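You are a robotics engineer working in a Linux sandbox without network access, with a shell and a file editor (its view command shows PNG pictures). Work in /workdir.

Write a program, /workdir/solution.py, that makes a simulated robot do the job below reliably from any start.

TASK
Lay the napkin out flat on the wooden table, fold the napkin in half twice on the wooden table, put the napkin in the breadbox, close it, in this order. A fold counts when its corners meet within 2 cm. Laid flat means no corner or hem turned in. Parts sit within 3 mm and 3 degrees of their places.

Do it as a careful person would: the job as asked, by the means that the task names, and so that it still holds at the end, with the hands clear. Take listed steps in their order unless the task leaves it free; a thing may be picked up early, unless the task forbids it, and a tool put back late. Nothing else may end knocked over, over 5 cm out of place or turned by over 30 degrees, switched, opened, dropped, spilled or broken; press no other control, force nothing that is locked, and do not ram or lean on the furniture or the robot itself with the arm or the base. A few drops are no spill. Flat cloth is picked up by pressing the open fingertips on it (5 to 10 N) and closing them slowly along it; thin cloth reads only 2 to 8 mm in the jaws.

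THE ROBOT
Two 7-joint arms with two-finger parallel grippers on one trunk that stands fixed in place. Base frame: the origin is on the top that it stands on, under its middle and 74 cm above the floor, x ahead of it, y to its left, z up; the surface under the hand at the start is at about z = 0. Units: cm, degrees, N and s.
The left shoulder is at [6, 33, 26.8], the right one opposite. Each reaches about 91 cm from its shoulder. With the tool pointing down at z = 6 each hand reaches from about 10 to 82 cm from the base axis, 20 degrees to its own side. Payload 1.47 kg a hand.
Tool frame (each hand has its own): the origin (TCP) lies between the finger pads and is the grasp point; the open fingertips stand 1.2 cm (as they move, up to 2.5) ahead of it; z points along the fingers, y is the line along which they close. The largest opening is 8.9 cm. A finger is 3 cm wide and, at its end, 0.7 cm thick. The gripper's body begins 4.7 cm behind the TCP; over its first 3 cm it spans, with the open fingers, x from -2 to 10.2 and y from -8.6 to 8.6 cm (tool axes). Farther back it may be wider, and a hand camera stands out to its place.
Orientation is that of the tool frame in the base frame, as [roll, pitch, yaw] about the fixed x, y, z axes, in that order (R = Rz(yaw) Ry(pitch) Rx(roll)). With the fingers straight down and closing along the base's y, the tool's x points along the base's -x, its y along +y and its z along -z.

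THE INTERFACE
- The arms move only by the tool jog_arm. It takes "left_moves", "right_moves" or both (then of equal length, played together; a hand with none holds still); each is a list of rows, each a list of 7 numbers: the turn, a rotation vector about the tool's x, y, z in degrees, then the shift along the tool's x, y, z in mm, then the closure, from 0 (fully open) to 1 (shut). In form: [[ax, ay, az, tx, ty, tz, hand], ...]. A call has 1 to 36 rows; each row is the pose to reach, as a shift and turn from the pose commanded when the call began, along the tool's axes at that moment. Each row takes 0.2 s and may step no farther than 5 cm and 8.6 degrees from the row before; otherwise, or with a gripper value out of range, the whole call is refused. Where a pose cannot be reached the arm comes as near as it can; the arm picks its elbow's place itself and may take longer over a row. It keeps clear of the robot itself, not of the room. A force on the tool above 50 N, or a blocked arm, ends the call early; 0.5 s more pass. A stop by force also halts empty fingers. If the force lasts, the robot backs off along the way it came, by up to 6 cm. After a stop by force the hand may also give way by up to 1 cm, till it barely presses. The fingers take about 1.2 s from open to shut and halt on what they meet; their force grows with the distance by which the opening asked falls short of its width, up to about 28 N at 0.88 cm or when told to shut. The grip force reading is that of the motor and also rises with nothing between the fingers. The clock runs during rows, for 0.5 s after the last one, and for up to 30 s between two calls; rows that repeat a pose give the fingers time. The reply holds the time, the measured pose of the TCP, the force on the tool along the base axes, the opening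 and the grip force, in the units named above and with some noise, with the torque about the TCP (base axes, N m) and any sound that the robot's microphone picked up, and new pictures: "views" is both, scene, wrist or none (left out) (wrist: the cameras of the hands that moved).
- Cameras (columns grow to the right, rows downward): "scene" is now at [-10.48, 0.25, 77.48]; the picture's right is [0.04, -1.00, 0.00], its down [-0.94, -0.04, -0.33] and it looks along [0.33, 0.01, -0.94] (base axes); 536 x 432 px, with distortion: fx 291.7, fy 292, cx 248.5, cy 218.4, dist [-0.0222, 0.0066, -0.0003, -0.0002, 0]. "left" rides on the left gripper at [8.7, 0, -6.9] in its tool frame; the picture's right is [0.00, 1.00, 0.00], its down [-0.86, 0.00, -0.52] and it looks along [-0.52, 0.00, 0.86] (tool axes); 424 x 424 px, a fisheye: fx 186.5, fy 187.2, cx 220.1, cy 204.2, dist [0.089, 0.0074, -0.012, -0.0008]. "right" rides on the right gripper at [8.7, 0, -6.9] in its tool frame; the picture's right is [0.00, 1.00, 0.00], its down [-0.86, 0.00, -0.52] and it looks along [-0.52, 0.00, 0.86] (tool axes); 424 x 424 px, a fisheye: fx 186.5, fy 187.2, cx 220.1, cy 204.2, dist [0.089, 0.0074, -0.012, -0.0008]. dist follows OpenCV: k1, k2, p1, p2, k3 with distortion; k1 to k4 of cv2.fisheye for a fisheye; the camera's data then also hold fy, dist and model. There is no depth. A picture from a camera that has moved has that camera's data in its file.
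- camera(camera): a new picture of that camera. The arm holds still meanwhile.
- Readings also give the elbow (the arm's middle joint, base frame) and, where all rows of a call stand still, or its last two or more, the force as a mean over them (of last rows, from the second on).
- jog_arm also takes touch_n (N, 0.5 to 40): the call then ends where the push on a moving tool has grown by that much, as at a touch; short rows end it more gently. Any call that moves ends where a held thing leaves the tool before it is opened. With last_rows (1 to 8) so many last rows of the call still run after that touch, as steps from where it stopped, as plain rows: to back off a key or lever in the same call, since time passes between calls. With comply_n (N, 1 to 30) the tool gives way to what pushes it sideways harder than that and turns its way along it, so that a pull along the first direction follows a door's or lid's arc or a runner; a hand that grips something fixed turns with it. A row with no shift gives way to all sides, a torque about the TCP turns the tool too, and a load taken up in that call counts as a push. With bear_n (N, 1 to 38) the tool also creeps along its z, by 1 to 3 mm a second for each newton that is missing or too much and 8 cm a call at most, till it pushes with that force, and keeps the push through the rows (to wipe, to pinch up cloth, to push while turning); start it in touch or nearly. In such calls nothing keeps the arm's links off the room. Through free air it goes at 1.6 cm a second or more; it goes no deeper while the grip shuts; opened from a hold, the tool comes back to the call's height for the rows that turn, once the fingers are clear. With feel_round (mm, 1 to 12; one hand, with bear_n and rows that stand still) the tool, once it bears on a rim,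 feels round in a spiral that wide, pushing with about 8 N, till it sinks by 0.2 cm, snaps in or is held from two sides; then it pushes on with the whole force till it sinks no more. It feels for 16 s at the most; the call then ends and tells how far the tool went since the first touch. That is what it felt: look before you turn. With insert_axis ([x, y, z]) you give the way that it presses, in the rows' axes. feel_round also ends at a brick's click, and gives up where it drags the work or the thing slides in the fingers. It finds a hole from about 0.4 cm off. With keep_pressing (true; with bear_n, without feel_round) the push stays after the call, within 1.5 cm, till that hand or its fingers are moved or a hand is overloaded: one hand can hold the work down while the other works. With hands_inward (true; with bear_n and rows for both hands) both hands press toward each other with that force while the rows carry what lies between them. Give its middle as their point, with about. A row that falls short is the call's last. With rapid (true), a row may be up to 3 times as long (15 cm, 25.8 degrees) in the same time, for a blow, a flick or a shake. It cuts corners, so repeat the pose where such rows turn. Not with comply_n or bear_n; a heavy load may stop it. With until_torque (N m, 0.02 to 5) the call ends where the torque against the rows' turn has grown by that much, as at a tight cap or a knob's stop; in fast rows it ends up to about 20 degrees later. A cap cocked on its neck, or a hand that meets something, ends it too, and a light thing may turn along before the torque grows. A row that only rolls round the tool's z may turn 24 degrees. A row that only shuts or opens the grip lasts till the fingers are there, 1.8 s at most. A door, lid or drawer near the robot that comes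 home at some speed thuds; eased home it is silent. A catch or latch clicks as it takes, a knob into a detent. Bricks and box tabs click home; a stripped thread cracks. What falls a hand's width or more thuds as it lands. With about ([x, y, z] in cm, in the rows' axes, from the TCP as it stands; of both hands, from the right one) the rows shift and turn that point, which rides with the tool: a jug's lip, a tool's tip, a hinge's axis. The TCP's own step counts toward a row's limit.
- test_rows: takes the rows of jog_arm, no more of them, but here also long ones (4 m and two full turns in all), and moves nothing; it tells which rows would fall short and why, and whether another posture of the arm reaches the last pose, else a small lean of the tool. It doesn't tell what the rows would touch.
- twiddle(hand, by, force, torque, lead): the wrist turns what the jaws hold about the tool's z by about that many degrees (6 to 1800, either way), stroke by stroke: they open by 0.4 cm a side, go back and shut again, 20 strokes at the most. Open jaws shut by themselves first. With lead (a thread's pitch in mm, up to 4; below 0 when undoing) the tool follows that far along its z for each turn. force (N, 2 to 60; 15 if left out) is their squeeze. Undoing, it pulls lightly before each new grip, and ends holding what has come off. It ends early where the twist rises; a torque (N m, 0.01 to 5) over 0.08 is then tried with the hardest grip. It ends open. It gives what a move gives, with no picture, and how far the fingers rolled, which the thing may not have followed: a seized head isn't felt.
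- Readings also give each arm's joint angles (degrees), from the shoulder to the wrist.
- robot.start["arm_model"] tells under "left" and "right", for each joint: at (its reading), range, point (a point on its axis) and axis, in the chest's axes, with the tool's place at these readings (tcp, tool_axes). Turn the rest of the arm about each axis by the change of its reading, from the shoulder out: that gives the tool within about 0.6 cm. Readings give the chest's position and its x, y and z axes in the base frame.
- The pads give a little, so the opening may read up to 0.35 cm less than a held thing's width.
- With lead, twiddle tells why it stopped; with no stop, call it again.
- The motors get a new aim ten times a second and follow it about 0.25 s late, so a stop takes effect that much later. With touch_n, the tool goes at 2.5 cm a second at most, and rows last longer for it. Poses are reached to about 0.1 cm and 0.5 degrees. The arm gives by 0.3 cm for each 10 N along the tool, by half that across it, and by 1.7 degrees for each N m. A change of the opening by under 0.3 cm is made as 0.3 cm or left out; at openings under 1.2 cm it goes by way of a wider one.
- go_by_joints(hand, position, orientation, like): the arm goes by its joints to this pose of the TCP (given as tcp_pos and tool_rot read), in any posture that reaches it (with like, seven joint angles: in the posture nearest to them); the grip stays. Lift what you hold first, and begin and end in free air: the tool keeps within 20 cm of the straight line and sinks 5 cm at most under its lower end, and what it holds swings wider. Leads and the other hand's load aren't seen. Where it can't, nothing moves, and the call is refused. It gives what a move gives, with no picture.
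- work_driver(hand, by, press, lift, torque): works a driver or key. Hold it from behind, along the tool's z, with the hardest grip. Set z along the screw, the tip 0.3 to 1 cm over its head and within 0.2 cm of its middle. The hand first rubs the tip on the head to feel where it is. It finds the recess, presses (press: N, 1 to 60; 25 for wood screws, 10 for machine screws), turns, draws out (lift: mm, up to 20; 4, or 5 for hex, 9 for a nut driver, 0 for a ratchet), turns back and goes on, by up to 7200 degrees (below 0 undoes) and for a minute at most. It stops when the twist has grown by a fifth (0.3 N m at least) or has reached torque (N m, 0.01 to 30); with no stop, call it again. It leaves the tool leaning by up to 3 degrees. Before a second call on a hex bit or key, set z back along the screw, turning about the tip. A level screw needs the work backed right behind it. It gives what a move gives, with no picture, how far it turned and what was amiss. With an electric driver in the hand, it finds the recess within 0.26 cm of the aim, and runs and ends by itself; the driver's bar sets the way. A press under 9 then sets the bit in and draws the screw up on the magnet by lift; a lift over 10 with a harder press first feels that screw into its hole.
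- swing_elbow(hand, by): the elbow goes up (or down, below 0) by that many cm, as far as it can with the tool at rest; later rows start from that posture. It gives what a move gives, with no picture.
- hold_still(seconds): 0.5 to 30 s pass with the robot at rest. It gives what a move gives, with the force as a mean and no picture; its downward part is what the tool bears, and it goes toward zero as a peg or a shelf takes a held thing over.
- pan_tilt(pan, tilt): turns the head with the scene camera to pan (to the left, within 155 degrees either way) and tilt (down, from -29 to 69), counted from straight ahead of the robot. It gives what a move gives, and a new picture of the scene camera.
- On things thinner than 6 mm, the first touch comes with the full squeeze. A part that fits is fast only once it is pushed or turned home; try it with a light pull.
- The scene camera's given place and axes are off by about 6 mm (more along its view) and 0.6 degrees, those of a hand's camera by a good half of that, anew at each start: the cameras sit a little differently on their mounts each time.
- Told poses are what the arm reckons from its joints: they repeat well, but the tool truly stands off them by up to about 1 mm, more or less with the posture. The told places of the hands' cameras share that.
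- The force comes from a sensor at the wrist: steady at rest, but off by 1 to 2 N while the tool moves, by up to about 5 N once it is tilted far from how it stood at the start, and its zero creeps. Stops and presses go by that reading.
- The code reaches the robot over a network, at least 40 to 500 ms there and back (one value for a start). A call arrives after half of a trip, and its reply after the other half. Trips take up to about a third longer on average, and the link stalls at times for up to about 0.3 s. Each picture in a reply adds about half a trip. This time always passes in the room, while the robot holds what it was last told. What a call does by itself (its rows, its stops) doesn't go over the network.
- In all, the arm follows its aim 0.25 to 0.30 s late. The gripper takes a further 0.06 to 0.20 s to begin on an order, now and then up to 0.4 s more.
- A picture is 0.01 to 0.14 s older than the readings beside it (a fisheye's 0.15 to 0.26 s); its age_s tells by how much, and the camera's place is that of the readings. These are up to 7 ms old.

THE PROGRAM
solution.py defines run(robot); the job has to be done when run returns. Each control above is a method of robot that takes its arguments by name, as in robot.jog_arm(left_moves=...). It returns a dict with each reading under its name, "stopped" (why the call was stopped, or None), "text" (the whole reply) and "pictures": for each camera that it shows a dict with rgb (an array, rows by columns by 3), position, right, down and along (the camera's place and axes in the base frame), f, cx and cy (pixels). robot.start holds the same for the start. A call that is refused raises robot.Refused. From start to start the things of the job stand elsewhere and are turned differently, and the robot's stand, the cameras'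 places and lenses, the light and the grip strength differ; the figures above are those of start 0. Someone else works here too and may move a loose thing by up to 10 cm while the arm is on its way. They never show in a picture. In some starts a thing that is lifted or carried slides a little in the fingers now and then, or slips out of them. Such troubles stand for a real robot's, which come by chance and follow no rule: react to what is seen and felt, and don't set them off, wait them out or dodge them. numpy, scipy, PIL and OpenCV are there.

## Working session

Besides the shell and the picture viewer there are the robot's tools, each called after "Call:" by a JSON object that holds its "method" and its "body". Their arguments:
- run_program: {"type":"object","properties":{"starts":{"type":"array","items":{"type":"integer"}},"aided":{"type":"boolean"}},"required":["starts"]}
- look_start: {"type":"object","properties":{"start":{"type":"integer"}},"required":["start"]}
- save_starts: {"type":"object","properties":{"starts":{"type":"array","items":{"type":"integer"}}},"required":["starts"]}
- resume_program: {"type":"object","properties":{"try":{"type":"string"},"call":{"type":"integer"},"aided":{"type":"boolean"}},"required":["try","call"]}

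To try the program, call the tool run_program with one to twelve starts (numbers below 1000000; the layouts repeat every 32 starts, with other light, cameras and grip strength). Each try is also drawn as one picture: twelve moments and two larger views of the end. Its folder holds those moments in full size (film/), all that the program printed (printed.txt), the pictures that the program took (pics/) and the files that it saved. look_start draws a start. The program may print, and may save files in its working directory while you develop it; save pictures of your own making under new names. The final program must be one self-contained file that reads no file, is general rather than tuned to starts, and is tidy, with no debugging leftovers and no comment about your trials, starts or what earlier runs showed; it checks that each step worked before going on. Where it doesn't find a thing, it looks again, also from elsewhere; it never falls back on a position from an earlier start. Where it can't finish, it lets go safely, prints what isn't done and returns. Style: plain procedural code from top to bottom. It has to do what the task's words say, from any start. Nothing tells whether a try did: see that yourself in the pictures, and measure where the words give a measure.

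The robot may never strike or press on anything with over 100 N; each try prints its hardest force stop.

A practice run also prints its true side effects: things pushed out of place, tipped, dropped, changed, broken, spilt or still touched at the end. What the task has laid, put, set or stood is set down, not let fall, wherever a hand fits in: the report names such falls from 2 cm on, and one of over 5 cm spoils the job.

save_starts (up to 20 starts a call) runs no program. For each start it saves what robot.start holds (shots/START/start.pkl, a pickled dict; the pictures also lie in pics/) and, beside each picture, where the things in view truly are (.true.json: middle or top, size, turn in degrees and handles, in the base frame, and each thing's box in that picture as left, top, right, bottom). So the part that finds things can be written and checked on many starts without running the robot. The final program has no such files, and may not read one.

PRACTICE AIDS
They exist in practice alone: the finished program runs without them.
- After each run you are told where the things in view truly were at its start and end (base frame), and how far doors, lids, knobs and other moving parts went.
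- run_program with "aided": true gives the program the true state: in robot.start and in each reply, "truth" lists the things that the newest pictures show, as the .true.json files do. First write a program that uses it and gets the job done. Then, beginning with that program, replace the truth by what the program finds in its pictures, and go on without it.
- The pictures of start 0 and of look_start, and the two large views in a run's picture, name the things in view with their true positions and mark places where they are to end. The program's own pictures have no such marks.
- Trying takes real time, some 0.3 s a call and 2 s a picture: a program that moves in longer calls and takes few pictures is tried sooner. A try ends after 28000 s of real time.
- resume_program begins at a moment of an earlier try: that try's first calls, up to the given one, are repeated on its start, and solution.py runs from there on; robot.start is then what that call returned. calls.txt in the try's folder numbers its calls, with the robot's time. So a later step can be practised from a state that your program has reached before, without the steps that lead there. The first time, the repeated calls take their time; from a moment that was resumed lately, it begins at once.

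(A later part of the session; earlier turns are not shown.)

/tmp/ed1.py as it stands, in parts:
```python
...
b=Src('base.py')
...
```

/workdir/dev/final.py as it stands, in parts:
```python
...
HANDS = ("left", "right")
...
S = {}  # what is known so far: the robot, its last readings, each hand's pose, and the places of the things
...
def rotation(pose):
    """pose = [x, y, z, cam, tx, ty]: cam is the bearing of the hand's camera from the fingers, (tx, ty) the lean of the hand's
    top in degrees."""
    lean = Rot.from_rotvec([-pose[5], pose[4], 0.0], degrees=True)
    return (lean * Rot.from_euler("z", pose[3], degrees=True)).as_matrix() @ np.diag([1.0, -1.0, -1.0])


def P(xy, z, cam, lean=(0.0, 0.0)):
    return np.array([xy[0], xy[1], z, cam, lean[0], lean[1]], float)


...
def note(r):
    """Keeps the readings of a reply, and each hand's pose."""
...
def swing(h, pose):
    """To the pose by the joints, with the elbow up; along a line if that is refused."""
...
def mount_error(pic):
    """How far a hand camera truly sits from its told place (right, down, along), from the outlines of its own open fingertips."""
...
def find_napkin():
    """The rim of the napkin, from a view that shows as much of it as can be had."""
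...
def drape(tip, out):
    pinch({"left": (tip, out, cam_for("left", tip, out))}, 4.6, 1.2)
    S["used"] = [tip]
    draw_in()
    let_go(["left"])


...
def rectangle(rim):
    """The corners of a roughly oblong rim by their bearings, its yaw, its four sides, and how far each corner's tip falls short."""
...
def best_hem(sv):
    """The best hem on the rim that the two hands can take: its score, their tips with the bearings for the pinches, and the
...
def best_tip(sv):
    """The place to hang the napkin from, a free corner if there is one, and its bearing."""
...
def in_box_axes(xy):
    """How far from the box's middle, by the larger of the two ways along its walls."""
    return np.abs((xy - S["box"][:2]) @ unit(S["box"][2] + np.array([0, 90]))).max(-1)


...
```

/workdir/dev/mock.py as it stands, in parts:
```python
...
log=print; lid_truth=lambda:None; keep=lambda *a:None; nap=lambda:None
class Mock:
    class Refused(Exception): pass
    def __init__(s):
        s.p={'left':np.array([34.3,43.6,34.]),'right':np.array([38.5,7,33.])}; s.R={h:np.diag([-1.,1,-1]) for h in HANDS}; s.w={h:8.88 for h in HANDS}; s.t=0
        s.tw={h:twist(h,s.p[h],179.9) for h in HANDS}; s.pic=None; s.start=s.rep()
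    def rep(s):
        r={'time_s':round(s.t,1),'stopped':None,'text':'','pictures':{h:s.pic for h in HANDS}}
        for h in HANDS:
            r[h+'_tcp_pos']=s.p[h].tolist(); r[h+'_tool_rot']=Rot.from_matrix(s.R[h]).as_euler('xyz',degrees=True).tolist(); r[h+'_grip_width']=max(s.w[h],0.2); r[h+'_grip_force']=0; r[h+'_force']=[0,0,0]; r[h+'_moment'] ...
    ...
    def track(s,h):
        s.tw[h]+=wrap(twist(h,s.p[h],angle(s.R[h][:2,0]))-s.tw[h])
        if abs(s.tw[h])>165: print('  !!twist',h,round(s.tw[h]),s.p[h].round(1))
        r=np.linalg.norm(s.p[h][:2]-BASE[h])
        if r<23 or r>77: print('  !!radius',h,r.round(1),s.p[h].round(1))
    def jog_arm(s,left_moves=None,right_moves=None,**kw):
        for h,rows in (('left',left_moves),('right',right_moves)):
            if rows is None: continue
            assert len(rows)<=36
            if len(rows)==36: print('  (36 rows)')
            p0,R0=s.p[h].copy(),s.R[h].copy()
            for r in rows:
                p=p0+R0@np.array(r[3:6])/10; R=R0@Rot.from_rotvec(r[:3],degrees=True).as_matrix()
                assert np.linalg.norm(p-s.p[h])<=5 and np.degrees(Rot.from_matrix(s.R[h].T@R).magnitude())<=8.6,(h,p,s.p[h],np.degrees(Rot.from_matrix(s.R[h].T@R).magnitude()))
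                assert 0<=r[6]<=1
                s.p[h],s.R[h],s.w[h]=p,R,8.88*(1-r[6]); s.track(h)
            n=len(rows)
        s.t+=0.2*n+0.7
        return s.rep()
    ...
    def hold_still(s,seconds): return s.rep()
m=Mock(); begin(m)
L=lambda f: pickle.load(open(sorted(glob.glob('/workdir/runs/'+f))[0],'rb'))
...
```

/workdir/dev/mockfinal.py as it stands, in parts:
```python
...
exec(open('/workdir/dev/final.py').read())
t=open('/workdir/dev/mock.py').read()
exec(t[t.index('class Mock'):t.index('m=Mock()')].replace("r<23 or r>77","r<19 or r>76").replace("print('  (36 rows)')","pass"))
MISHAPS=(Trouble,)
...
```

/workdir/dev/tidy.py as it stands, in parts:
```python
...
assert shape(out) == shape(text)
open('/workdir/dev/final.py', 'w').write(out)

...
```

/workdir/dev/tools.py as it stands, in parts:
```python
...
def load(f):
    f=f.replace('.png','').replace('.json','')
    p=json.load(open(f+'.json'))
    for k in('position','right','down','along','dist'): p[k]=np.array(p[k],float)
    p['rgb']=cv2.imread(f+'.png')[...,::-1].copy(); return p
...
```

View /tmp/zoom.png

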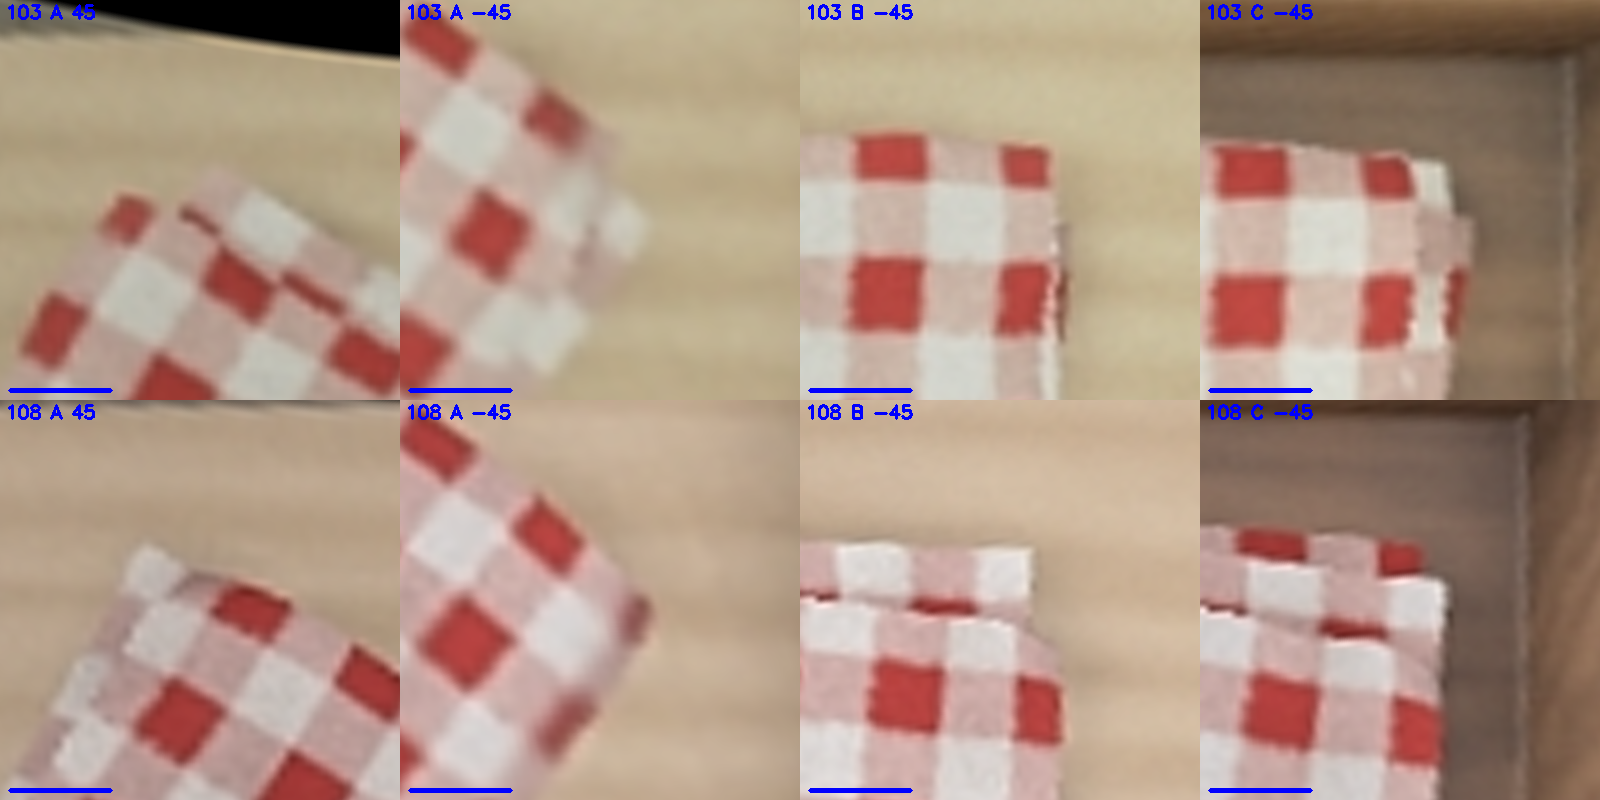

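```bash
cd /workdir; timeout 100 python - <<'EOF'
import json,glob,numpy as np,cv2
exec(open('/workdir/dev/final.py').read())
t=open('/workdir/dev/mock.py').read()
exec(t[t.index('class Mock'):t.index('m=Mock()')].replace("r<23 or r>77","r<19 or r>76").replace("print('  (36 rows)')","pass"))
def L(s,n):
    f=f'runs/060_start{s}/pics/{n}_left'; d=json.load(open(f+'.json'))
    d={k:(np.array(v) if isinstance(v,list) else v) for k,v in d.items()}; d['rgb']=cv2.imread(f+'.png')[...,::-1].copy(); return d
d0=descend
def descend(p):
    q=p['left']; R=rotation(q)
    body=[q[:3]+[0,0,-1]+R@[x,y,-4.7] for x in (-2,10.2) for y in (-8.6,8.6)]
    print('   pose',q.round(1),'from box middle',round(in_box_axes(q[:2]),1),'body lowest z',round(min(b[2] for b in body),1)); d0(p)
for s,n,box in ((102,571,(38.3,-9)),(103,453,(43.3,-14)),(105,472,(43.3,-19)),(108,505,(43.3,-9))):
    m=Mock(); S.clear(); S.update(robot=m,began=time.time(),used=[np.array([20,50.]),np.array([20,5.])],out={},grip=dict.fromkeys(HANDS,0.),mount={h:mount_error(L(s,'005'))[0] for h in HANDS},box=np.array([*box,0.]),lid=np.array([44,67,0.]),edge=box[0]+16)
    note(m.start); m.pic=L(s,n); swing('right',P([34,-26],24,-20)); swing('left',P([40,2],30,0))
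    sv=find_napkin(); r=rectangle(sv['rim']); tip=best_tip(sv); print(s,round(r['area']),'hem',best_hem(sv)[0],'tip',tip[0].round(1),round(tip[1]),'box',S['box'].round(1)); drape(*tip)
EOF
```

```text
102 332 hem 0 tip [ 43.4 -18.3] -66 box [38.3 -9.2 -1. ]
   pose [  42.   -15.2    3.8 -155.7    0.     0. ] from box middle 5.9 body lowest z 7.5
103 326 hem 0 tip [ 35.5 -22.4] -123 box [ 43.7 -14.    0. ]
   pose [ 37.4 -19.5   3.8 -33.    0.    0. ] from box middle 6.3 body lowest z 7.5
105 320 hem 0 tip [ 34.3 -27.4] -125 box [ 43.5 -19.    0. ]
   pose [  36.3  -24.5    3.8 -214.7    0.     0. ] from box middle 7.2 body lowest z 7.5
108 315 hem 0 tip [34.9 -0.2] 127 box [43.3 -9.2  0. ]
   pose [37.  -3.   3.8 36.9  0.   0. ] from box middle 6.3 body lowest z 7.5
```

```bash
cd /workdir; cp dev/final.py solution.py; diff runs/060_start103/solution.py solution.py; python -c "import solution; print(solution.PATIENCE, callable(solution.run))"; grep -nE "truth|pickle|[^_]open\(|start [0-9]" solution.py; tail -42 solution.py
```

```text
14c14
< PATIENCE = 2700  # seconds by the clock after which the napkin is not laid out anew
---
> PATIENCE = 23000  # seconds by the clock after which the napkin is not laid out anew
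23000 True
    inside = in_box_axes(np.array(list(r["corners"].values()))).max() < SIDE / 2 - 0.2
    return packet_flaw(r, 1.0) if inside else np.inf


def fold_and_stow():
    """Does the steps in their order and checks each; a fold that came out badly is opened and made anew."""
    steps = ((fold_once, strip_flaw, FOLDS_STRICT), (fold_again, packet_flaw, FOLDS_STRICT), (stow, stowed_flaw, STOW_STRICT))
    folded = False
    while S["done"] < 4:
        S["done"], S["poor"] = 0, []
        r = lay_flat(folded)
        S["done"], folded = 1, True
        try:
            for step, flaw, strict_until in steps:
                r = step(r)
                if flaw(r) > leeway(strict_until):
                    break
                if flaw(r) > 0:
                    S["poor"].append(STEPS[S["done"]])
                S["done"] += 1
        except MISHAPS:
            recover()


def run(robot):
    S.clear()
    S.update(robot=robot, began=time.time(), done=0, poor=[], used=[], out={}, mount={h: np.zeros(3) for h in HANDS})
    S["grip"] = {h: closure(robot.start[h + "_grip_width"]) for h in HANDS}
    note(robot.start)
    try:
        survey_table()
        fold_and_stow()
        close_box()
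    except MISHAPS as e:
        print(f"Stopped: {e}. Not done: {', '.join(STEPS[S['done']:])}.")
    if S["poor"]:
        print(f"The napkin's corners may be over 2 cm apart after: {', '.join(S['poor'])}.")
    try:
        recover()
        rise(18)
    except MISHAPS as e:
        print(f"The hands may not be clear: {e}.")
```

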